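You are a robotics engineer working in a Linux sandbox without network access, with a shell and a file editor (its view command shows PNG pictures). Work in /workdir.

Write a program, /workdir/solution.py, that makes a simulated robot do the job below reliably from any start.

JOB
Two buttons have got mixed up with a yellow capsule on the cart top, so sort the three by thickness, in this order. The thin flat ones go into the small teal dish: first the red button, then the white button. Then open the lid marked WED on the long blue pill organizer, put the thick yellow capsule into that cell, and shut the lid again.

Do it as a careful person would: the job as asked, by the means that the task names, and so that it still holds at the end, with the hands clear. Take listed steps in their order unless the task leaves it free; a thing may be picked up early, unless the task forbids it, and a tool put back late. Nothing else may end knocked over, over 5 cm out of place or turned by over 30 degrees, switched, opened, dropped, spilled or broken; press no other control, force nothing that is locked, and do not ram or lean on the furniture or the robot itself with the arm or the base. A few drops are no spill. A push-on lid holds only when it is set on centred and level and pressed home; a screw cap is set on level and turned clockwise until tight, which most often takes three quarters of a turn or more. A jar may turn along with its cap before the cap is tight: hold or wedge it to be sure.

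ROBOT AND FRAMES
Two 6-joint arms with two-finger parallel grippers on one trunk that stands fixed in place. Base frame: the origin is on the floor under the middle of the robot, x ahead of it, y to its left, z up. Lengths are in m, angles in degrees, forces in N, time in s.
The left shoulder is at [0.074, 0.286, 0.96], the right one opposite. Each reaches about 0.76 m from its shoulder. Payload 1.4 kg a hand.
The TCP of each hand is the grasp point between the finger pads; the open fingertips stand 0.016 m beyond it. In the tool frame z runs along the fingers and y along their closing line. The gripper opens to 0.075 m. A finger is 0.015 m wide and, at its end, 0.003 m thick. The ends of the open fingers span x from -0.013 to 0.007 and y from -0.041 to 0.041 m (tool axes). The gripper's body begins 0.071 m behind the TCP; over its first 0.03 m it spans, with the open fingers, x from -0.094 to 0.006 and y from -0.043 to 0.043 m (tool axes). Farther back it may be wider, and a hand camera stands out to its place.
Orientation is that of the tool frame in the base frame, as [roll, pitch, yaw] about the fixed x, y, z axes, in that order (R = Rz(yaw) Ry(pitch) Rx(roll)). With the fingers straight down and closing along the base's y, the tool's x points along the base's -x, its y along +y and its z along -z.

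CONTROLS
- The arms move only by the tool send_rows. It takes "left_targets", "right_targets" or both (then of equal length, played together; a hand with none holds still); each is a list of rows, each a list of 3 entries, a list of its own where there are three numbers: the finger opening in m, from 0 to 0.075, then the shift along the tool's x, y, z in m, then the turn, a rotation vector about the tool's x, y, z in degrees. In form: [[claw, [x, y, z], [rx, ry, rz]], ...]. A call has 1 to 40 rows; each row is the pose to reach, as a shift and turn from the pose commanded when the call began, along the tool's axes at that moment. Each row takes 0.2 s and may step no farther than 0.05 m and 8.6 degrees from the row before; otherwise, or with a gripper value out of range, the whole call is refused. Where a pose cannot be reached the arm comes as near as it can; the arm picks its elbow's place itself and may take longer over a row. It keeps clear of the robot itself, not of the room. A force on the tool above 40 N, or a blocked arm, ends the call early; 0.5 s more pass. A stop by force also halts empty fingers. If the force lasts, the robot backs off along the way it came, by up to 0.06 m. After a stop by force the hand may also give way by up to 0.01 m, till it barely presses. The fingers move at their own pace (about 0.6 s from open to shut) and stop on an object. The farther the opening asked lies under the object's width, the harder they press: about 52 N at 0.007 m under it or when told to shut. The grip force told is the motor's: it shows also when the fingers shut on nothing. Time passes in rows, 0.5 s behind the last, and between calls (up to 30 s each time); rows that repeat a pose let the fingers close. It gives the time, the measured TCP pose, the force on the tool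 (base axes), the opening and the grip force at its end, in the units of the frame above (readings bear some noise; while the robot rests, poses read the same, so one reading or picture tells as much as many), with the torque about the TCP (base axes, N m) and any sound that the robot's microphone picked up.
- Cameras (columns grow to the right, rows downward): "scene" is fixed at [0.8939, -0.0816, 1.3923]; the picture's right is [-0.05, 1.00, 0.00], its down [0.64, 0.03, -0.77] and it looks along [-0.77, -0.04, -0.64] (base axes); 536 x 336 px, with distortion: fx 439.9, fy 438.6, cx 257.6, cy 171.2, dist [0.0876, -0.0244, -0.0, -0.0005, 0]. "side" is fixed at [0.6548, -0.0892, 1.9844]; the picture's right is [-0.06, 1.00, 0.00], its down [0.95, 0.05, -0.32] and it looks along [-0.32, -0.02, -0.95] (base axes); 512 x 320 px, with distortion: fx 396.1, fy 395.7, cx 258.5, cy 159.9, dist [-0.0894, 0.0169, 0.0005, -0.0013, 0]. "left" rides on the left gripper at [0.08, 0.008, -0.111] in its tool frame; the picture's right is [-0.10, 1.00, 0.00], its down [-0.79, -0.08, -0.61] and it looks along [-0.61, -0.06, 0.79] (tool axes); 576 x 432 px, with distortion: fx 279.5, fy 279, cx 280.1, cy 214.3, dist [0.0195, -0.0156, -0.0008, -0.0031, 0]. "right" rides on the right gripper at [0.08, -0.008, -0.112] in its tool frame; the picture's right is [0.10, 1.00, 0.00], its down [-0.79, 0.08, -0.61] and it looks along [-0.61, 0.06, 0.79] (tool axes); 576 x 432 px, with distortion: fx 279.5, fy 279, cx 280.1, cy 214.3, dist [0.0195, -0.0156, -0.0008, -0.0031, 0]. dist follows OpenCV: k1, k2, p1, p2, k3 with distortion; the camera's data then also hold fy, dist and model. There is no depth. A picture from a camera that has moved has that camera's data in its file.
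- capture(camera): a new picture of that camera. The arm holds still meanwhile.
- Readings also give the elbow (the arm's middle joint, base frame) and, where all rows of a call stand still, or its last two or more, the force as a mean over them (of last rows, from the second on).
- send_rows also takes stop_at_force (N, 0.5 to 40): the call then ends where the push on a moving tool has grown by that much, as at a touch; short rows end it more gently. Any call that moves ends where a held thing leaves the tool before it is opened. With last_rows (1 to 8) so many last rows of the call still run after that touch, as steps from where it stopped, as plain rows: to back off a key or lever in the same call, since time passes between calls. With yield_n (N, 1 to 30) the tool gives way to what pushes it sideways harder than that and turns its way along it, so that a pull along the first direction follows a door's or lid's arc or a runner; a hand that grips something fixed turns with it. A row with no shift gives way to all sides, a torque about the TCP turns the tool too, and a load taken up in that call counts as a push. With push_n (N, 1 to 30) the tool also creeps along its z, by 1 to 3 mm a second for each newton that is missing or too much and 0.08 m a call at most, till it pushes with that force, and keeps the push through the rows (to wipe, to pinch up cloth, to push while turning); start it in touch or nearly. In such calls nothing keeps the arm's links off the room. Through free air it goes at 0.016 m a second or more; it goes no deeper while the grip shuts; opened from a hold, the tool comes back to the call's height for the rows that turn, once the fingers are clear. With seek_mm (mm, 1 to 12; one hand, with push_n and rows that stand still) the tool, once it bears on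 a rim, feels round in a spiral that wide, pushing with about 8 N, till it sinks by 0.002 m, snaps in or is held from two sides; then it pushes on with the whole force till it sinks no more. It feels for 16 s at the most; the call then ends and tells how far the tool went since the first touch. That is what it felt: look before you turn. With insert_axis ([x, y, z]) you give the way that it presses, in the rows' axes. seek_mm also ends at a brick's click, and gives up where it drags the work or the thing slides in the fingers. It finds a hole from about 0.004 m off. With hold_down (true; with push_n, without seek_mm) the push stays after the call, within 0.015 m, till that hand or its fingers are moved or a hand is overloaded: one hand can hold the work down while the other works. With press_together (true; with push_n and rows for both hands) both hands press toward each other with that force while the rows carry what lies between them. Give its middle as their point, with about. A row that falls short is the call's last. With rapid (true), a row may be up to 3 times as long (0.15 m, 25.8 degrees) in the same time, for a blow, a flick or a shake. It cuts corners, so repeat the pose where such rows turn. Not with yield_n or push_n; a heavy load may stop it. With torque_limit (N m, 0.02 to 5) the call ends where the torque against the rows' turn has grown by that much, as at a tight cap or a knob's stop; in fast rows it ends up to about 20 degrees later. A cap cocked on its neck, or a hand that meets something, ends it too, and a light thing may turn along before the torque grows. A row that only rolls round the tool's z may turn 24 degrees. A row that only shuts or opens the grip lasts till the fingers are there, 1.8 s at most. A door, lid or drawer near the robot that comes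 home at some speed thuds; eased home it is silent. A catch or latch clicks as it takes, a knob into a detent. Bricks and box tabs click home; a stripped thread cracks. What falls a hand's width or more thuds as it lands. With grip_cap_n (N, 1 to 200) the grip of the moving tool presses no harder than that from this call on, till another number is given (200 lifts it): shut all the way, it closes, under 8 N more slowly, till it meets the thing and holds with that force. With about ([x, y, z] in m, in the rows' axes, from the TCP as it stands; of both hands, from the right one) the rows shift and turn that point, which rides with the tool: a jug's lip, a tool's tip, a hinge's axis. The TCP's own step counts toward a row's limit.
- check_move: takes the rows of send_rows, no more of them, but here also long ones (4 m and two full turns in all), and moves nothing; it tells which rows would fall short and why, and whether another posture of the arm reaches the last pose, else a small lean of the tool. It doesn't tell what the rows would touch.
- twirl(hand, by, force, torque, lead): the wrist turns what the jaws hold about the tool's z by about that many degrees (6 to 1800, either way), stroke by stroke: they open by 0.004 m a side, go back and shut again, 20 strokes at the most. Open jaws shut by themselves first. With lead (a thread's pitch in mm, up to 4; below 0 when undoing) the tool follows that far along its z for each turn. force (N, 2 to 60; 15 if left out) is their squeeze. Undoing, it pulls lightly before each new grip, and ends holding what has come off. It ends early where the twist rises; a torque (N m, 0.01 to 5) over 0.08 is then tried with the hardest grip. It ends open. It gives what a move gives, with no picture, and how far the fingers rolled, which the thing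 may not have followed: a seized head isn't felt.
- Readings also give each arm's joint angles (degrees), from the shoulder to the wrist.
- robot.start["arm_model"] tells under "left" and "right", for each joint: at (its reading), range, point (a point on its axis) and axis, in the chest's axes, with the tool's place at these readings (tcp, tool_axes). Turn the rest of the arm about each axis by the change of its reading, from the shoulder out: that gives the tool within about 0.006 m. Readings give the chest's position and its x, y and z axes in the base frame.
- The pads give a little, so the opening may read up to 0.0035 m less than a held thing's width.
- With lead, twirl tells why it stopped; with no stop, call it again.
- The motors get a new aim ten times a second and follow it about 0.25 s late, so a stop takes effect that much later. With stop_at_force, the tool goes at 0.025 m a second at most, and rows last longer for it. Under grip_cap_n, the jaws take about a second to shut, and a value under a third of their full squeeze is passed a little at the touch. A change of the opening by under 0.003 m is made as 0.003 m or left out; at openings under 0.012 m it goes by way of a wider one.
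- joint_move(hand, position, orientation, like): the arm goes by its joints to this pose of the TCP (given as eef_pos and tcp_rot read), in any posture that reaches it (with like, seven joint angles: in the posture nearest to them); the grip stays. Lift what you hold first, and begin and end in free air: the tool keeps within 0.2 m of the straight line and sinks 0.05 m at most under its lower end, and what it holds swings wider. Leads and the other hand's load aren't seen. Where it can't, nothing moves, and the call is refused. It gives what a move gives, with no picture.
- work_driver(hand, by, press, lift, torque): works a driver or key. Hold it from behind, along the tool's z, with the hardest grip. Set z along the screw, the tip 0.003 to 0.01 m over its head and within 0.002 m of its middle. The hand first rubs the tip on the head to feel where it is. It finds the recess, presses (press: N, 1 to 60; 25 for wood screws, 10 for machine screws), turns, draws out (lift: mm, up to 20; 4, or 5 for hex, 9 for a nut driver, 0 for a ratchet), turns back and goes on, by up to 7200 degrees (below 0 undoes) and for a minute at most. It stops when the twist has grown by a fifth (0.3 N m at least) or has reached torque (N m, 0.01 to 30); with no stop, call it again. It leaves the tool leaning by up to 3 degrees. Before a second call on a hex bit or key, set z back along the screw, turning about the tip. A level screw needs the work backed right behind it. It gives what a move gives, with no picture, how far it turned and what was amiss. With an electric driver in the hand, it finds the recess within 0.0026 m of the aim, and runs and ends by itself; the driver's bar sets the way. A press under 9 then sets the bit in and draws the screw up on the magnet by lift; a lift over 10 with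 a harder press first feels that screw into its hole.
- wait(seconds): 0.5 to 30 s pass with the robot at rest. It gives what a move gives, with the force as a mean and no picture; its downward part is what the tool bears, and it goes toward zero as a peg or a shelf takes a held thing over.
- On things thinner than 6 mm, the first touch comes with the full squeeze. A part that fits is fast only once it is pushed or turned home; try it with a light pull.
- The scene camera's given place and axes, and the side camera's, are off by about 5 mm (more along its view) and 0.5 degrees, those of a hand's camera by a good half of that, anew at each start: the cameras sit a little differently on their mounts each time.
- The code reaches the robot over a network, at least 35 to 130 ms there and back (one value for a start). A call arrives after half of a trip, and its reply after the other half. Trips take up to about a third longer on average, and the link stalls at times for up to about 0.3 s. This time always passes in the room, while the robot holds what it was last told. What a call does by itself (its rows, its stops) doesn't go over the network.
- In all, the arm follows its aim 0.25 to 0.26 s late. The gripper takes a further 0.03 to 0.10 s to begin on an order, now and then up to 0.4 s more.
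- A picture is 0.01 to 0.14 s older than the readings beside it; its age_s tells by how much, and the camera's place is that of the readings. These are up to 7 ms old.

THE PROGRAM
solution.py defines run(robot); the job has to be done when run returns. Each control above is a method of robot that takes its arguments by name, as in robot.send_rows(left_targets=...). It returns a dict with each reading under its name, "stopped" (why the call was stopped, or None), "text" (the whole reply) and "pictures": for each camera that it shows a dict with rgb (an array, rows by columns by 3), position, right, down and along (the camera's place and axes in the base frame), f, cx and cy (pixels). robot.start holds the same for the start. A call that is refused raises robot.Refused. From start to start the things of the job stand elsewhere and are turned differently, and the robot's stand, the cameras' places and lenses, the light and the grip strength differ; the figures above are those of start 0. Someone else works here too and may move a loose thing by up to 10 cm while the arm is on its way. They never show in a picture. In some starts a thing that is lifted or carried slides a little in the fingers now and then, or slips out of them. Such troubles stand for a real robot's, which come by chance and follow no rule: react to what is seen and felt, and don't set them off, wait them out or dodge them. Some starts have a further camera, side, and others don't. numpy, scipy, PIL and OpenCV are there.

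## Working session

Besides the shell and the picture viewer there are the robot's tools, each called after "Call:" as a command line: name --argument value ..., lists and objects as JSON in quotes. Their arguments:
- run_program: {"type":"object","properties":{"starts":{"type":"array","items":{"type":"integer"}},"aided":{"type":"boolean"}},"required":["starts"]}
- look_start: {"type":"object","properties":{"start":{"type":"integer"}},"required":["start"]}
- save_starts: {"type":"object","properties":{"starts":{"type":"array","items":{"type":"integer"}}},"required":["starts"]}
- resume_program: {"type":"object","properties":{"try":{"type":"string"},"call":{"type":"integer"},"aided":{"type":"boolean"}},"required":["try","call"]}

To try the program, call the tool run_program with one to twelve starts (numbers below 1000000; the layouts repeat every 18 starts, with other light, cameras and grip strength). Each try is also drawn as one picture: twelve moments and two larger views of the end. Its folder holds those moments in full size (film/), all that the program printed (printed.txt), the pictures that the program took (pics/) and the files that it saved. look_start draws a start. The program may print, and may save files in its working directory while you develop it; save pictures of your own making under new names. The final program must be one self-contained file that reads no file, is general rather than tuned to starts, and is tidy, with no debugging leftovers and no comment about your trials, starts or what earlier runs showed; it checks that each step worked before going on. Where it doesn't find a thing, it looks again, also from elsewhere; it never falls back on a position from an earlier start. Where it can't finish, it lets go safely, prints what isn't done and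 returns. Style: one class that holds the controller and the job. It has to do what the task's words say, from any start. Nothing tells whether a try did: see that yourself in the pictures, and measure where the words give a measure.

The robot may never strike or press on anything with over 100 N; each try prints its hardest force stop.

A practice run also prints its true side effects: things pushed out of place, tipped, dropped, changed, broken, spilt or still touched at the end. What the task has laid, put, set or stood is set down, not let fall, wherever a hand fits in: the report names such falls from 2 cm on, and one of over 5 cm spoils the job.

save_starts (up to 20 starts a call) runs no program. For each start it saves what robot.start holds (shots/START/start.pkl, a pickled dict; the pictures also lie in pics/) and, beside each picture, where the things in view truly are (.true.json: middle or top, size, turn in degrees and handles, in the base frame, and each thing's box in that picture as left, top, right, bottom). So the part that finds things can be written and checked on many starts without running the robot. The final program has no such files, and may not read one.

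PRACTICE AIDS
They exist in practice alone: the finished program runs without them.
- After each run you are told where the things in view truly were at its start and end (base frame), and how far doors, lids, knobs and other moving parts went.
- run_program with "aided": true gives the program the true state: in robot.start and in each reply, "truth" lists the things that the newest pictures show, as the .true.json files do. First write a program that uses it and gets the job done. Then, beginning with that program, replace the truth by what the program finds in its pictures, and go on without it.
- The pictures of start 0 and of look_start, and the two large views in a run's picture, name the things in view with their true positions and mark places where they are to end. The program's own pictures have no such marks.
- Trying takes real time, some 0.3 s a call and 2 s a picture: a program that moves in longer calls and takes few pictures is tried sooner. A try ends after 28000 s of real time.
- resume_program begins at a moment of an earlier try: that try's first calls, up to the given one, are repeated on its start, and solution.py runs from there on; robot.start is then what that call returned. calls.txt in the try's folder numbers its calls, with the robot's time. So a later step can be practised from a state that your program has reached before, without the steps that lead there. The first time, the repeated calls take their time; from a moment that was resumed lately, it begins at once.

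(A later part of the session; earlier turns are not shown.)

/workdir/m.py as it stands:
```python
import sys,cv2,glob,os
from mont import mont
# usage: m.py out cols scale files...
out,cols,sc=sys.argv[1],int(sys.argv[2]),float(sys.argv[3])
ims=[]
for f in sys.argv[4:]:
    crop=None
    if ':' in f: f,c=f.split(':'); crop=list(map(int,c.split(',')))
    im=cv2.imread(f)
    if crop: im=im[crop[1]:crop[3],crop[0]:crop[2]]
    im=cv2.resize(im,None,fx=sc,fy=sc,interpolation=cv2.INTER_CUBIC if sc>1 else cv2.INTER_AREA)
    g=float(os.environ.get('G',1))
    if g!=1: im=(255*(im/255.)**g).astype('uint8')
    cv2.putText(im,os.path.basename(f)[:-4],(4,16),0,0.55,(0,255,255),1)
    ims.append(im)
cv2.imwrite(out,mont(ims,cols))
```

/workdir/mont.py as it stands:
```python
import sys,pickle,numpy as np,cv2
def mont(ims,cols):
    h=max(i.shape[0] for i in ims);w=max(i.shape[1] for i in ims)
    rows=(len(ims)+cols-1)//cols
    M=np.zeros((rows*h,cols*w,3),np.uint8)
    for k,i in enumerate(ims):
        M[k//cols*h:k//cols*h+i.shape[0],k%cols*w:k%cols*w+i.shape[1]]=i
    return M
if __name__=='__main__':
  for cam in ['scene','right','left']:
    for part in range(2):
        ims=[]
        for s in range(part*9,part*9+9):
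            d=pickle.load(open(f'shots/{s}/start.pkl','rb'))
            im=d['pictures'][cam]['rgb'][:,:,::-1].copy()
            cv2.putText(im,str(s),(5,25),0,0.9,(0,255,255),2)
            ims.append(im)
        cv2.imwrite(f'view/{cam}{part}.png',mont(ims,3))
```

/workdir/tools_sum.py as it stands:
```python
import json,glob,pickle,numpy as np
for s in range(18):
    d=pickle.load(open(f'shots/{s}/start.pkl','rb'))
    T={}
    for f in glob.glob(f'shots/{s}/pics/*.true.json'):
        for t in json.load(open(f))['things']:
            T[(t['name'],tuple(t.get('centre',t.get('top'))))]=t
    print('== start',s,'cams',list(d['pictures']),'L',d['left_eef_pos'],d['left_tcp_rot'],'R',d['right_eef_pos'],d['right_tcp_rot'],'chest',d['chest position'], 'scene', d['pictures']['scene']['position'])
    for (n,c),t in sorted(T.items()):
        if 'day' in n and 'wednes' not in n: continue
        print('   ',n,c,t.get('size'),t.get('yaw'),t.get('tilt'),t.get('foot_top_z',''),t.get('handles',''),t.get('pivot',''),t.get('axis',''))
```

View /workdir/start0/pics/000_scene.png

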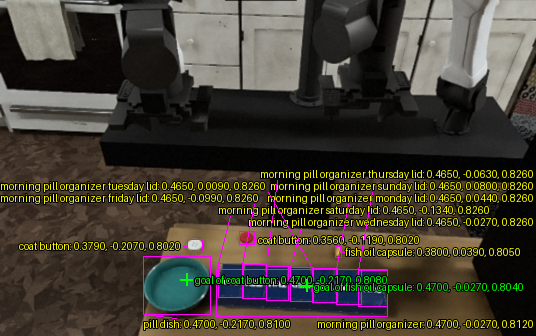

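View /workdir/runs/009_start0/film.png

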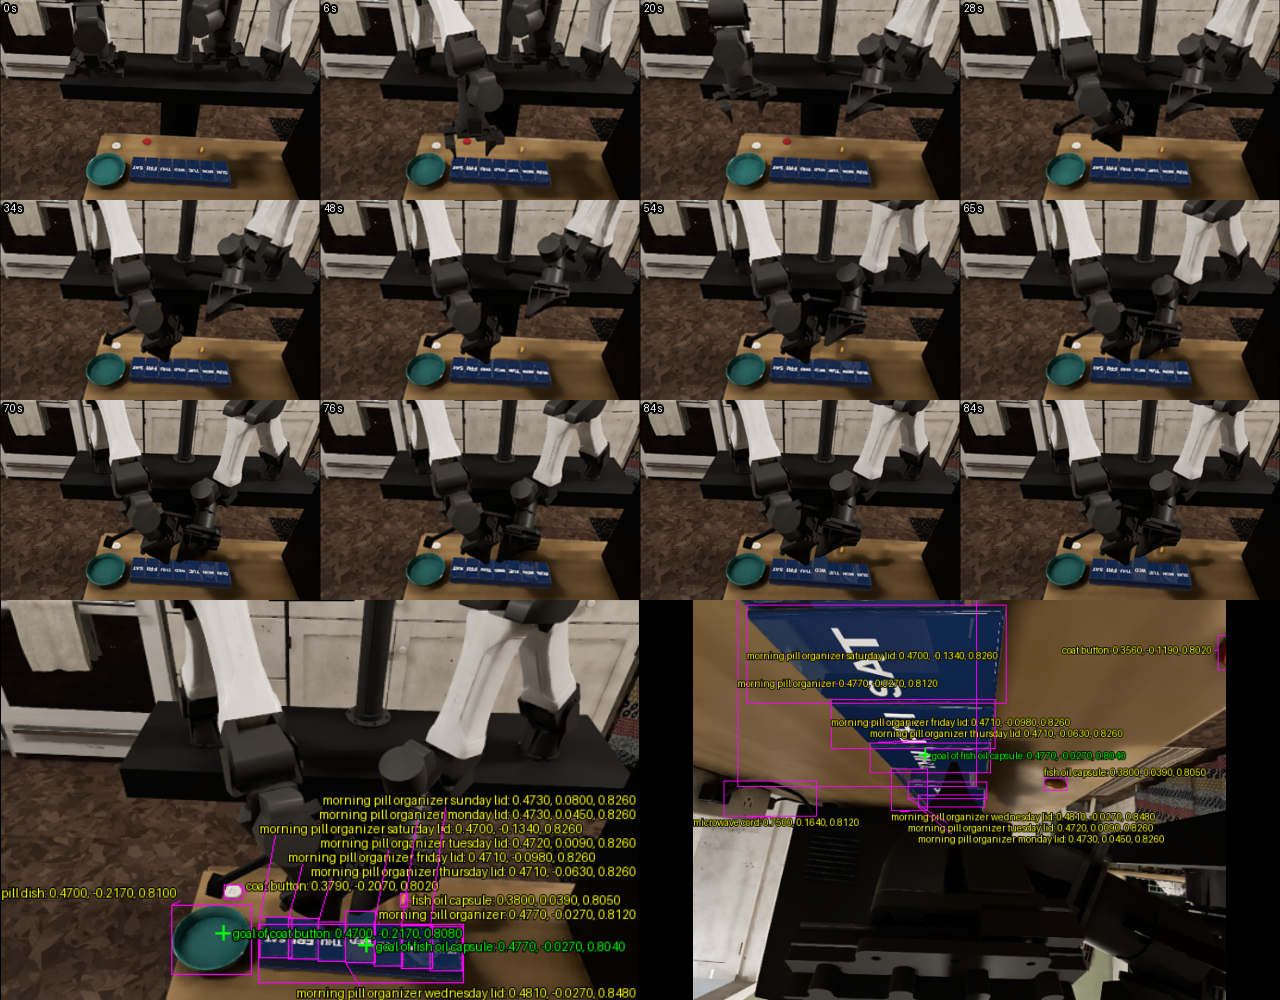

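```bash
cd /workdir && python3 tools_sum.py | cut -c1-200 | grep -v "wednesday" | awk '/== start/{print; next} {print}' | head -150
```

```text
== start 0 cams ['scene', 'right', 'left', 'side'] L [0.2687, 0.048, 1.0161] [-179.9, 0.2, 179.8] R [0.3219, -0.2285, 1.0158] [179.6, 0.3, 180.0] chest [-0.0001, 0.0002, 0.96] scene [ 0.8939 -0.0816  
    cart leaf bracket (0.339, 0.334, 0.733) None None None  [[0.339, 0.19, 0.755]] [0.339, 0.45, 0.72] [0.0, 0.0, -1.0]
    coat button (0.356, -0.119, 0.802) [0.025, 0.025, 0.004] -9.0 0 [0.8, 0.804]   
    coat button (0.379, -0.207, 0.802) [0.025, 0.025, 0.004] 74.0 0 [0.8, 0.804]   
    fish oil capsule (0.38, 0.039, 0.805) [0.024, 0.01, 0.01] 160.0 35 [0.797, 0.812]   
    lid (0.75, -0.237, 1.01) [0.032, 0.032, 0.013] 90.0 0 [1.003, 1.016]   
    microwave timer (0.383, 0.32, 0.93) None None None  [[0.374, 0.32, 0.93]] [0.392, 0.32, 0.93] [1.0, 0.0, 0.0]
    morning pill organizer (0.47, -0.027, 0.812) [0.252, 0.052, 0.024] -90.0 0 [0.8, 0.824]   
    pill dish (0.47, -0.217, 0.81) [0.1, 0.098, 0.021] 0.0 0 [0.8, 0.821]   
== start 1 cams ['scene', 'right', 'left', 'side'] L [0.2844, 0.1769, 1.0149] [179.8, 0.3, 180.0] R [0.2556, -0.0937, 1.0154] [-179.5, -0.2, -179.8] chest [-0.0001, 0.0001, 0.9598] scene [ 0.8061 -0.1
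    cart leaf bracket (0.339, 0.384, 0.733) None None None  [[0.339, 0.24, 0.755]] [0.339, 0.5, 0.72] [0.0, 0.0, -1.0]
    coat button (0.356, -0.113, 0.802) [0.025, 0.025, 0.004] -94.0 0 [0.8, 0.804]   
    coat button (0.393, 0.035, 0.802) [0.025, 0.025, 0.004] 26.0 0 [0.8, 0.804]   
    fish oil capsule (0.385, 0.109, 0.805) [0.024, 0.01, 0.01] -159.0 35 [0.797, 0.812]   
    microwave power dial (0.383, 0.37, 1.04) None None None  [[0.374, 0.37, 1.04]] [0.392, 0.37, 1.04] [1.0, 0.0, 0.0]
    microwave timer (0.383, 0.37, 0.93) None None None  [[0.374, 0.37, 0.93]] [0.392, 0.37, 0.93] [1.0, 0.0, 0.0]
    morning pill organizer (0.47, 0.106, 0.812) [0.252, 0.052, 0.024] -90.0 0 [0.8, 0.824]   
    pill dish (0.548, -0.111, 0.81) [0.1, 0.098, 0.021] 45.0 0 [0.8, 0.821]   
== start 2 cams ['scene', 'right', 'left', 'side'] L [0.3046, 0.1367, 1.0161] [-179.7, 0.1, -180.0] R [0.2933, -0.1547, 1.0149] [-179.9, -0.8, -179.9] chest [-0.0, 0.0001, 0.9599] scene [ 0.9081 -0.47
    cart leaf bracket (0.339, 0.334, 0.733) None None None  [[0.339, 0.19, 0.755]] [0.339, 0.45, 0.72] [0.0, 0.0, -1.0]
    coat button (0.358, 0.008, 0.802) [0.025, 0.025, 0.004] 146.0 0 [0.8, 0.804]   
    coat button (0.396, -0.026, 0.802) [0.025, 0.025, 0.004] -31.0 0 [0.8, 0.804]   
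    fish oil capsule (0.412, 0.038, 0.805) [0.024, 0.01, 0.01] -66.0 35 [0.797, 0.812]   
    microwave power dial (0.383, 0.32, 1.04) None None None  [[0.374, 0.32, 1.04]] [0.392, 0.32, 1.04] [1.0, 0.0, 0.0]
    microwave timer (0.383, 0.32, 0.93) None None None  [[0.374, 0.32, 0.93]] [0.392, 0.32, 0.93] [1.0, 0.0, 0.0]
    morning pill organizer (0.47, 0.059, 0.812) [0.252, 0.052, 0.024] -90.0 0 [0.8, 0.824]   
    pill dish (0.53, -0.174, 0.81) [0.1, 0.098, 0.021] -15.0 0 [0.8, 0.821]   
== start 3 cams ['scene', 'right', 'left', 'side'] L [0.2499, 0.1073, 1.0151] [-179.7, -0.3, 179.8] R [0.2527, -0.1017, 1.0155] [179.5, 0.0, -179.9] chest [-0.0, -0.0001, 0.9599] scene [ 0.9301 -0.198
    cart leaf bracket (0.339, 0.334, 0.733) None None None  [[0.339, 0.19, 0.755]] [0.339, 0.45, 0.72] [0.0, 0.0, -1.0]
    coat button (0.39, -0.109, 0.802) [0.025, 0.025, 0.004] 119.0 0 [0.8, 0.804]   
    coat button (0.396, -0.053, 0.802) [0.025, 0.025, 0.004] 56.0 0 [0.8, 0.804]   
    fish oil capsule (0.437, 0.009, 0.805) [0.024, 0.01, 0.01] 26.0 35 [0.797, 0.812]   
    microwave timer (0.383, 0.32, 0.93) None None None  [[0.374, 0.32, 0.93]] [0.392, 0.32, 0.93] [1.0, 0.0, 0.0]
    morning pill organizer (0.5, 0.02, 0.812) [0.252, 0.052, 0.024] -90.0 0 [0.8, 0.824]   
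    pill dish (0.516, -0.195, 0.81) [0.1, 0.098, 0.021] 124.0 0 [0.8, 0.821]   
== start 4 cams ['scene', 'right', 'left', 'side'] L [0.2873, 0.1725, 1.0153] [179.8, 0.3, 179.9] R [0.2639, -0.0659, 1.0155] [179.6, -0.1, -179.9] chest [-0.0001, -0.0001, 0.96] scene [ 1.0347 -0.070
    cart leaf bracket (0.339, 0.384, 0.733) None None None  [[0.339, 0.24, 0.755]] [0.339, 0.5, 0.72] [0.0, 0.0, -1.0]
    coat button (0.371, -0.108, 0.802) [0.025, 0.025, 0.004] 115.0 0 [0.8, 0.804]   
    coat button (0.382, 0.037, 0.802) [0.025, 0.025, 0.004] 128.0 0 [0.8, 0.804]   
    fish oil capsule (0.391, 0.086, 0.805) [0.024, 0.01, 0.01] 164.0 35 [0.797, 0.812]   
    microwave power dial (0.383, 0.37, 1.04) None None None  [[0.374, 0.37, 1.04]] [0.392, 0.37, 1.04] [1.0, 0.0, 0.0]
    microwave timer (0.383, 0.37, 0.93) None None None  [[0.374, 0.37, 0.93]] [0.392, 0.37, 0.93] [1.0, 0.0, 0.0]
    morning pill organizer (0.47, 0.117, 0.812) [0.252, 0.052, 0.024] -90.0 0 [0.8, 0.824]   
    pill dish (0.52, -0.092, 0.81) [0.1, 0.098, 0.021] 125.0 0 [0.8, 0.821]   
== start 5 cams ['scene', 'right', 'left', 'side'] L [0.3017, 0.1429, 1.0155] [-179.9, 0.3, 179.5] R [0.2626, -0.0777, 1.0151] [-179.9, 0.4, -179.9] chest [0.0001, -0.0001, 0.9601] scene [ 0.8984 -0.2
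    cart leaf bracket (0.339, 0.334, 0.733) None None None  [[0.339, 0.19, 0.755]] [0.339, 0.45, 0.72] [0.0, 0.0, -1.0]
    coat button (0.37, -0.028, 0.802) [0.025, 0.025, 0.004] 84.0 0 [0.8, 0.804]   
    coat button (0.387, 0.073, 0.802) [0.025, 0.025, 0.004] 9.0 0 [0.8, 0.804]   
    fish oil capsule (0.364, 0.133, 0.805) [0.024, 0.01, 0.01] 146.0 35 [0.797, 0.812]   
    microwave power dial (0.383, 0.32, 1.04) None None None  [[0.374, 0.32, 1.04]] [0.392, 0.32, 1.04] [1.0, 0.0, 0.0]
    microwave timer (0.383, 0.32, 0.93) None None None  [[0.374, 0.32, 0.93]] [0.392, 0.32, 0.93] [1.0, 0.0, 0.0]
    morning pill organizer (0.47, 0.1, 0.812) [0.252, 0.052, 0.024] -90.0 0 [0.8, 0.824]   
    pill dish (0.442, -0.182, 0.81) [0.1, 0.098, 0.021] 144.0 0 [0.8, 0.821]   
== start 6 cams ['scene', 'right', 'left', 'side'] L [0.2801, 0.2788, 1.0146] [179.8, -0.1, -180.0] R [0.3939, -0.3024, 0.8843] [-179.7, -0.7, 180.0] chest [-0.0001, -0.0, 0.9601] scene [ 0.7776 -0.13
    cart leaf bracket (0.339, 0.434, 0.733) None None None  [[0.339, 0.29, 0.755]] [0.339, 0.55, 0.72] [0.0, 0.0, -1.0]
    coat button (0.412, 0.085, 0.802) [0.025, 0.025, 0.004] -154.0 0 [0.8, 0.804]   
    coat button (0.419, 0.125, 0.802) [0.025, 0.025, 0.004] 87.0 0 [0.8, 0.804]   
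    fish oil capsule (0.375, 0.273, 0.805) [0.024, 0.01, 0.01] -150.0 35 [0.797, 0.812]   
    microwave power dial (0.383, 0.42, 1.04) None None None  [[0.374, 0.42, 1.04]] [0.392, 0.42, 1.04] [1.0, 0.0, 0.0]
    microwave timer (0.383, 0.42, 0.93) None None None  [[0.374, 0.42, 0.93]] [0.392, 0.42, 0.93] [1.0, 0.0, 0.0]
    morning pill organizer (0.47, 0.197, 0.812) [0.252, 0.052, 0.024] -90.0 0 [0.8, 0.824]   
    pill dish (0.422, -0.028, 0.81) [0.1, 0.098, 0.021] -53.0 0 [0.8, 0.821]   
== start 7 cams ['scene', 'right', 'left', 'side'] L [0.3007, 0.1472, 1.0157] [179.7, 0.4, 179.8] R [0.2544, -0.0941, 1.0151] [-179.8, -0.6, -179.8] chest [0.0, -0.0, 0.9599] scene [0.8222 0.0788 1.52
    cart leaf bracket (0.339, 0.384, 0.733) None None None  [[0.339, 0.24, 0.755]] [0.339, 0.5, 0.72] [0.0, 0.0, -1.0]
    coat button (0.376, 0.009, 0.802) [0.025, 0.025, 0.004] 1.0 0 [0.8, 0.804]   
    coat button (0.393, -0.073, 0.802) [0.025, 0.025, 0.004] -55.0 0 [0.8, 0.804]   
    fish oil capsule (0.386, 0.18, 0.805) [0.024, 0.01, 0.01] 166.0 35 [0.797, 0.812]   
    microwave power dial (0.383, 0.37, 1.04) None None None  [[0.374, 0.37, 1.04]] [0.392, 0.37, 1.04] [1.0, 0.0, 0.0]
    microwave timer (0.383, 0.37, 0.93) None None None  [[0.374, 0.37, 0.93]] [0.392, 0.37, 0.93] [1.0, 0.0, 0.0]
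    morning pill organizer (0.498, 0.07, 0.812) [0.252, 0.052, 0.024] -90.0 0 [0.8, 0.824]   
    pill dish (0.506, -0.164, 0.81) [0.1, 0.098, 0.021] 165.0 0 [0.8, 0.821]   
== start 8 cams ['scene', 'right', 'left', 'side'] L [0.2731, 0.1907, 1.0139] [-179.8, -0.4, -179.9] R [0.2696, -0.0333, 1.0149] [179.6, -0.1, -179.9] chest [0.0001, 0.0001, 0.96] scene [1.2829 0.1733
    cart leaf bracket (0.339, 0.384, 0.733) None None None  [[0.339, 0.24, 0.755]] [0.339, 0.5, 0.72] [0.0, 0.0, -1.0]
    coat button (0.385, 0.058, 0.802) [0.025, 0.025, 0.004] -109.0 0 [0.8, 0.804]   
    coat button (0.393, 0.104, 0.802) [0.025, 0.025, 0.004] -163.0 0 [0.8, 0.804]   
    fish oil capsule (0.389, 0.224, 0.805) [0.024, 0.01, 0.01] -31.0 35 [0.797, 0.812]   
    microwave power dial (0.383, 0.37, 1.04) None None None  [[0.374, 0.37, 1.04]] [0.392, 0.37, 1.04] [1.0, 0.0, 0.0]
    microwave timer (0.383, 0.37, 0.93) None None None  [[0.374, 0.37, 0.93]] [0.392, 0.37, 0.93] [1.0, 0.0, 0.0]
    morning pill organizer (0.47, 0.113, 0.812) [0.252, 0.052, 0.024] -90.0 0 [0.8, 0.824]   
    pill dish (0.575, -0.138, 0.81) [0.1, 0.098, 0.021] -54.0 0 [0.8, 0.821]   
== start 9 cams ['scene', 'right', 'left', 'side'] L [0.2813, 0.1816, 1.015] [179.9, 0.3, -180.0] R [0.2657, -0.0537, 1.015] [-179.8, -0.5, -179.7] chest [-0.0, -0.0, 0.9601] scene [ 0.6028 -0.3045  1
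    cart leaf bracket (0.339, 0.434, 0.733) None None None  [[0.339, 0.29, 0.755]] [0.339, 0.55, 0.72] [0.0, 0.0, -1.0]
    coat button (0.364, -0.086, 0.802) [0.025, 0.025, 0.004] -10.0 0 [0.8, 0.804]   
    coat button (0.369, 0.093, 0.802) [0.025, 0.025, 0.004] -37.0 0 [0.8, 0.804]   
    fish oil capsule (0.359, 0.178, 0.805) [0.024, 0.01, 0.01] -10.0 35 [0.797, 0.812]   
    lid (0.706, -0.09, 1.01) [0.032, 0.032, 0.013] 90.0 0 [1.003, 1.016]   
    microwave timer (0.383, 0.42, 0.93) None None None  [[0.374, 0.42, 0.93]] [0.392, 0.42, 0.93] [1.0, 0.0, 0.0]
    morning pill organizer (0.426, 0.12, 0.812) [0.252, 0.052, 0.024] -90.0 0 [0.8, 0.824]   
    pill dish (0.458, -0.117, 0.81) [0.1, 0.098, 0.021] 81.0 0 [0.8, 0.821]   
== start 10 cams ['scene', 'right', 'left', 'side'] L [0.3059, 0.1339, 1.0153] [179.7, 0.1, 179.8] R [0.2535, -0.1035, 1.0155] [-179.9, 0.3, -180.0] chest [0.0, -0.0001, 0.9598] scene [ 0.8334 -0.3504
    cart leaf bracket (0.339, 0.384, 0.733) None None None  [[0.339, 0.24, 0.755]] [0.339, 0.5, 0.72] [0.0, 0.0, -1.0]
    coat button (0.367, -0.038, 0.802) [0.025, 0.025, 0.004] -37.0 0 [0.8, 0.804]   
    coat button (0.492, 0.002, 0.802) [0.025, 0.025, 0.004] 95.0 0 [0.8, 0.804]   
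    fish oil capsule (0.384, 0.165, 0.805) [0.024, 0.01, 0.01] 162.0 35 [0.797, 0.812]   
    microwave power dial (0.383, 0.37, 1.04) None None None  [[0.374, 0.37, 1.04]] [0.392, 0.37, 1.04] [1.0, 0.0, 0.0]
    microwave timer (0.383, 0.37, 0.93) None None None  [[0.374, 0.37, 0.93]] [0.392, 0.37, 0.93] [1.0, 0.0, 0.0]
    morning pill organizer (0.44, 0.07, 0.812) [0.252, 0.052, 0.024] -90.0 0 [0.8, 0.824]   
    pill dish (0.447, -0.148, 0.81) [0.1, 0.098, 0.021] 38.0 0 [0.8, 0.821]   
== start 11 cams ['scene', 'right', 'left', 'side'] L [0.3009, 0.1462, 1.0153] [179.7, 0.2, 179.9] R [0.2534, -0.1022, 1.0152] [-179.9, 0.2, -179.8] chest [-0.0001, -0.0, 0.9601] scene [ 0.8851 -0.017
    cart leaf bracket (0.339, 0.384, 0.733) None None None  [[0.339, 0.24, 0.755]] [0.339, 0.5, 0.72] [0.0, 0.0, -1.0]
    coat button (0.387, -0.053, 0.802) [0.025, 0.025, 0.004] -30.0 0 [0.8, 0.804]   
    coat button (0.39, 0.104, 0.802) [0.025, 0.025, 0.004] 83.0 0 [0.8, 0.804]   
    fish oil capsule (0.354, 0.134, 0.805) [0.024, 0.01, 0.01] 91.0 35 [0.797, 0.812]   
    microwave timer (0.383, 0.37, 0.93) None None None  [[0.374, 0.37, 0.93]] [0.392, 0.37, 0.93] [1.0, 0.0, 0.0]
    morning pill organizer (0.447, 0.07, 0.812) [0.252, 0.052, 0.024] -90.0 0 [0.8, 0.824]   
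    pill dish (0.405, -0.16, 0.81) [0.1, 0.098, 0.021] -120.0 0 [0.8, 0.821]   
    utensil carousel turntable (0.5, 0.518, 1.148) None None None   [0.5, 0.518, 1.135] [0.0, 0.0, 1.0]
== start 12 cams ['scene', 'right', 'left', 'side'] L [0.2834, 0.1781, 1.0152] [179.7, 0.3, 179.9] R [0.253, -0.1047, 1.0147] [-179.8, 0.3, -179.9] chest [-0.0002, -0.0001, 0.96] scene [ 0.793  -0.26 
    cart leaf bracket (0.389, 0.384, 0.733) None None None  [[0.389, 0.24, 0.755]] [0.389, 0.5, 0.72] [0.0, 0.0, -1.0]
    coat button (0.406, -0.043, 0.802) [0.025, 0.025, 0.004] 170.0 0 [0.8, 0.804]   
    coat button (0.422, 0.063, 0.802) [0.025, 0.025, 0.004] 50.0 0 [0.8, 0.804]   
    fish oil capsule (0.409, 0.145, 0.805) [0.024, 0.01, 0.01] -62.0 35 [0.797, 0.812]   
    microwave power dial (0.433, 0.37, 1.04) None None None  [[0.424, 0.37, 1.04]] [0.442, 0.37, 1.04] [1.0, 0.0, 0.0]
    microwave timer (0.433, 0.37, 0.93) None None None  [[0.424, 0.37, 0.93]] [0.442, 0.37, 0.93] [1.0, 0.0, 0.0]
    morning pill organizer (0.478, 0.07, 0.812) [0.252, 0.052, 0.024] -90.0 0 [0.8, 0.824]   
    pill dish (0.53, -0.143, 0.81) [0.1, 0.098, 0.021] -47.0 0 [0.8, 0.821]   
== start 13 cams ['scene', 'right', 'left', 'side'] L [0.3007, 0.1413, 1.0156] [-179.7, -0.1, 179.8] R [0.259, -0.0889, 1.0151] [-179.8, 0.4, -179.8] chest [-0.0, -0.0, 0.9599] scene [0.8124 0.0316 1.
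    cart leaf bracket (0.339, 0.434, 0.733) None None None  [[0.339, 0.29, 0.755]] [0.339, 0.55, 0.72] [0.0, 0.0, -1.0]
    coat button (0.367, -0.085, 0.802) [0.025, 0.025, 0.004] -178.0 0 [0.8, 0.804]   
    coat button (0.425, 0.043, 0.802) [0.025, 0.025, 0.004] -52.0 0 [0.8, 0.804]   
    fish oil capsule (0.397, 0.105, 0.805) [0.024, 0.01, 0.01] 53.0 35 [0.797, 0.812]   
    microwave power dial (0.383, 0.42, 1.04) None None None  [[0.374, 0.42, 1.04]] [0.392, 0.42, 1.04] [1.0, 0.0, 0.0]
    microwave timer (0.383, 0.42, 0.93) None None None  [[0.374, 0.42, 0.93]] [0.392, 0.42, 0.93] [1.0, 0.0, 0.0]
    morning pill organizer (0.502, 0.12, 0.812) [0.252, 0.052, 0.024] -90.0 0 [0.8, 0.824]   
    pill dish (0.495, -0.109, 0.81) [0.1, 0.098, 0.021] 78.0 0 [0.8, 0.821]   
== start 14 cams ['scene', 'right', 'left', 'side'] L [0.2611, 0.0774, 1.0161] [-179.5, 0.2, 179.9] R [0.2792, -0.1818, 1.0155] [179.5, 0.0, 180.0] chest [0.0, 0.0, 0.9598] scene [ 0.8741 -0.2106  1.4
    cart leaf bracket (0.339, 0.334, 0.733) None None None  [[0.339, 0.19, 0.755]] [0.339, 0.45, 0.72] [0.0, 0.0, -1.0]
    coat button (0.37, -0.097, 0.802) [0.025, 0.025, 0.004] -134.0 0 [0.8, 0.804]   
    coat button (0.382, -0.186, 0.802) [0.025, 0.025, 0.004] 93.0 0 [0.8, 0.804]   
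    fish oil capsule (0.38, -0.044, 0.805) [0.024, 0.01, 0.01] -148.0 35 [0.797, 0.812]   
    microwave timer (0.383, 0.32, 0.93) None None None  [[0.374, 0.32, 0.93]] [0.392, 0.32, 0.93] [1.0, 0.0, 0.0]
    morning pill organizer (0.47, -0.023, 0.812) [0.252, 0.052, 0.024] -90.0 0 [0.8, 0.824]   
    pill dish (0.47, -0.213, 0.81) [0.1, 0.098, 0.021] 0.0 0 [0.8, 0.821]   
== start 15 cams ['scene', 'right', 'left', 'side'] L [0.2799, 0.1841, 1.0153] [179.9, 0.5, 179.9] R [0.2616, -0.08, 1.0156] [179.9, 0.3, -179.9] chest [-0.0, 0.0001, 0.9601] scene [ 1.0017 -0.276   1
    cart leaf bracket (0.389, 0.384, 0.733) None None None  [[0.389, 0.24, 0.755]] [0.389, 0.5, 0.72] [0.0, 0.0, -1.0]
    coat button (0.413, -0.108, 0.802) [0.025, 0.025, 0.004] -169.0 0 [0.8, 0.804]   
    coat button (0.416, 0.039, 0.802) [0.025, 0.025, 0.004] -47.0 0 [0.8, 0.804]   
    fish oil capsule (0.456, 0.081, 0.805) [0.024, 0.01, 0.01] -164.0 35 [0.797, 0.812]   
    microwave power dial (0.433, 0.37, 1.04) None None None  [[0.424, 0.37, 1.04]] [0.442, 0.37, 1.04] [1.0, 0.0, 0.0]
    microwave timer (0.433, 0.37, 0.93) None None None  [[0.424, 0.37, 0.93]] [0.442, 0.37, 0.93] [1.0, 0.0, 0.0]
    morning pill organizer (0.52, 0.103, 0.812) [0.252, 0.052, 0.024] -90.0 0 [0.8, 0.824]   
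    pill dish (0.503, -0.131, 0.81) [0.1, 0.098, 0.021] -8.0 0 [0.8, 0.821]   
== start 16 cams ['scene', 'right', 'left', 'side'] L [0.305, 0.1363, 1.0156] [179.9, 0.4, 179.8] R [0.3007, -0.1425, 1.0153] [179.6, -0.1, -179.8] chest [0.0, -0.0, 0.9599] scene [ 0.8757 -0.0588  1.
    cart leaf bracket (0.389, 0.334, 0.733) None None None  [[0.389, 0.19, 0.755]] [0.389, 0.45, 0.72] [0.0, 0.0, -1.0]
    coat button (0.434, -0.13, 0.802) [0.025, 0.025, 0.004] -117.0 0 [0.8, 0.804]   
    coat button (0.458, 0.04, 0.802) [0.025, 0.025, 0.004] -12.0 0 [0.8, 0.804]   
    fish oil capsule (0.416, 0.123, 0.805) [0.024, 0.01, 0.01] 26.0 35 [0.797, 0.812]   
    microwave power dial (0.433, 0.32, 1.04) None None None  [[0.424, 0.32, 1.04]] [0.442, 0.32, 1.04] [1.0, 0.0, 0.0]
    microwave timer (0.433, 0.32, 0.93) None None None  [[0.424, 0.32, 0.93]] [0.442, 0.32, 0.93] [1.0, 0.0, 0.0]
    morning pill organizer (0.52, 0.075, 0.812) [0.252, 0.052, 0.024] -90.0 0 [0.8, 0.824]   
```

```bash
cd /workdir && R=runs/009_start0; python3 m.py view/a.png 2 0.62 $R/o011_left.jpg $R/o028_left.jpg $R/o033_left.jpg $R/o009_left.jpg
```

```text
(no output)
```

View /workdir/view/a.png

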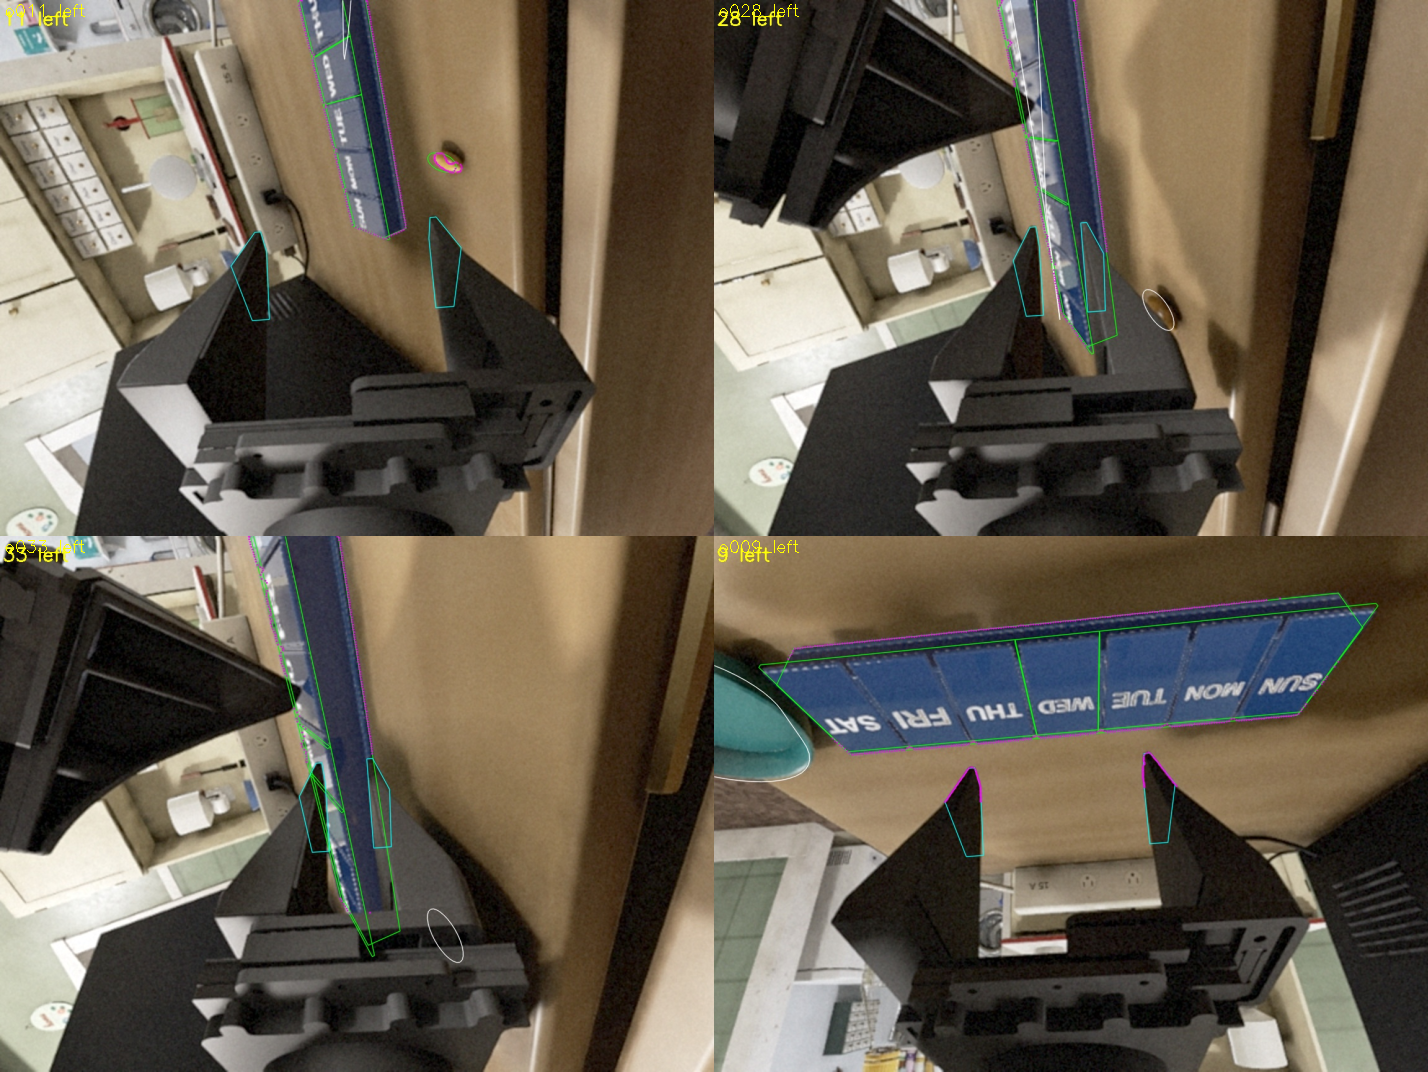

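```bash
cd /workdir && python3 - <<'E'
import pickle,numpy as np
d=pickle.load(open('shots/0/start.pkl','rb'))
print([k for k in d]); print(d['text'][:1500])
m=d['arm_model']['left']
for k in m: print(k,m[k])
E
head -30 runs/009_start0/calls.txt | cut -c1-200; grep -h "|" runs/00[4-8]*/printed.txt | cut -c1-400 | head -20; nproc
```

```text
['stopped', 'text', 'time_s', 'left_eef_pos', 'left_tcp_rot', 'left_force', 'left_ft_torque', 'left_finger_gap', 'left_grasp_force', 'left_joint angles', 'left_elbow', 'right_eef_pos', 'right_tcp_rot', 'right_force', 'right_ft_torque', 'right_finger_gap', 'right_grasp_force', 'right_joint angles', 'right_elbow', 'chest position', 'chest axes', 'pictures', 'arm_model']
time_s: 0.0
left_eef_pos: [0.2687, 0.048, 1.0161]
left_tcp_rot: [-179.9, 0.2, 179.8]
left_force: [-1.6, -0.2, -0.5]
left_ft_torque: [-0.02, 0.0, 0.02]
left_finger_gap: 0.075
left_grasp_force: 0.1
left_joint angles: [45.0, 19.6, 0.0, 73.2, 87.0, 90.1, 44.8]
left_elbow: [0.1371, 0.2231, 1.2091]
right_eef_pos: [0.3219, -0.2285, 1.0158]
right_tcp_rot: [179.6, 0.3, 180.0]
right_force: [0.0, 0.0, 0.3]
right_ft_torque: [-0.01, -0.02, -0.01]
right_finger_gap: 0.075
right_grasp_force: 0.1
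right_joint angles: [13.0, 9.4, 0.0, 86.3, 84.0, 89.7, 13.0]
right_elbow: [0.1208, -0.286, 1.2201]
chest position: [-0.0001, 0.0002, 0.96]
chest axes: [[1.0, 0.0, 0.0], [0.0, 1.0, 0.0], [0.0, 0.0, 1.0]]
at [44.99, 19.56, 0.0, 73.25, 86.96, 90.1, 44.76]
range [[-148.0, 173.0], [-88.0, 118.0], [0.0, 0.0], [2.0, 175.0], [-88.0, 88.0], [2.0, 178.0], [-118.0, 118.0]]
point [[0.06, 0.3, -0.0409], [0.0741, 0.2858, 0.0], [0.0741, 0.2858, 0.0], [0.1366, 0.2234, 0.2488], [0.3118, 0.0483, 0.2967], [0.34, 0.0202, 0.2229], [0.3122, 0.048, 0.1874]]
axis [[0.0, 0.0, -1.0], [0.7069, 0.7073, 0.0], [0.0, 0.0, 0.0], [0.7069, 0.7073, 0.0], [0.7069, 0.7073, 0.0], [0.7073, -0.7069, 0.0041], [-0.0042, 0.0016, 1.0]]
slides [False, False, False, False, False, False, False]
tcp [0.2687, 0.048, 0.0562]
tool_axes [[-1.0, 0.004, -0.0042], [0.004, 1.0, -0.0016], [0.0042, -0.0016, -1.0]]
1 2.9 s send_rows
2 2.9 s capture
3 5.9 s send_rows
4 5.9 s capture
5 9.2 s send_rows
6 12.4 s send_rows
7 12.4 s capture
8 15.1 s send_rows
9 15.1 s capture
10 19.7 s send_rows
11 19.7 s capture
12 23.1 s send_rows
13 23.1 s capture
14 28.2 s send_rows
15 30.4 s send_rows
16 30.4 s capture
17 32.3 s send_rows
18 33.6 s send_rows
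19 35.2 s send_rows
20 38.4 s send_rows
21 41.8 s send_rows
22 44.0 s send_rows
23 47.5 s send_rows
24 50.7 s send_rows
25 52.1 s send_rows
26 53.5 s send_rows
27 54.9 s send_rows
28 55.0 s capture
29 57.6 s send_rows
30 59.0 s send_rows
    s.keys = set(getattr(s, 'keys', ())) | set(o)
   #46 | None ['left hand out of reach, approached as far as the arm can: row 2 (row 2: the arm would meet the other arm; short by 0.005 m and 1.0 degrees)']
   #47 | None ['left hand out of reach, approached as far as the arm can: row 1 (row 1: the arm would meet the other arm; short by 0.004 m and 1.0 degrees)']
   #48 | None ['left hand out of reach, approached as far as the arm can: row 1 (row 1: the arm would meet the other arm; short by 0.004 m and 1.0 degrees)']
   #49 | None ['left hand out of reach, approached as far as the arm can: row 1 (row 1: the arm would meet the other arm; short by 0.003 m and 1.0 degrees)']
   #50 | None ['left hand out of reach, approached as far as the arm can: row 1 (row 1: the arm would meet the other arm; short by 0.004 m and 1.0 degrees)']
   #51 | None ['left hand out of reach, approached as far as the arm can: row 1 (row 1: the arm would meet the other arm; short by 0.004 m and 1.0 degrees)']
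   #52 | None ['left hand out of reach, approached as far as the arm can: row 1 (row 1: the arm would meet the other arm; short by 0.004 m and 1.0 degrees)']
   #53 | None ['left hand out of reach, approached as far as the arm can: row 1 (row 1: the arm would meet the other arm; short by 0.004 m and 1.0 degrees)']
2
```

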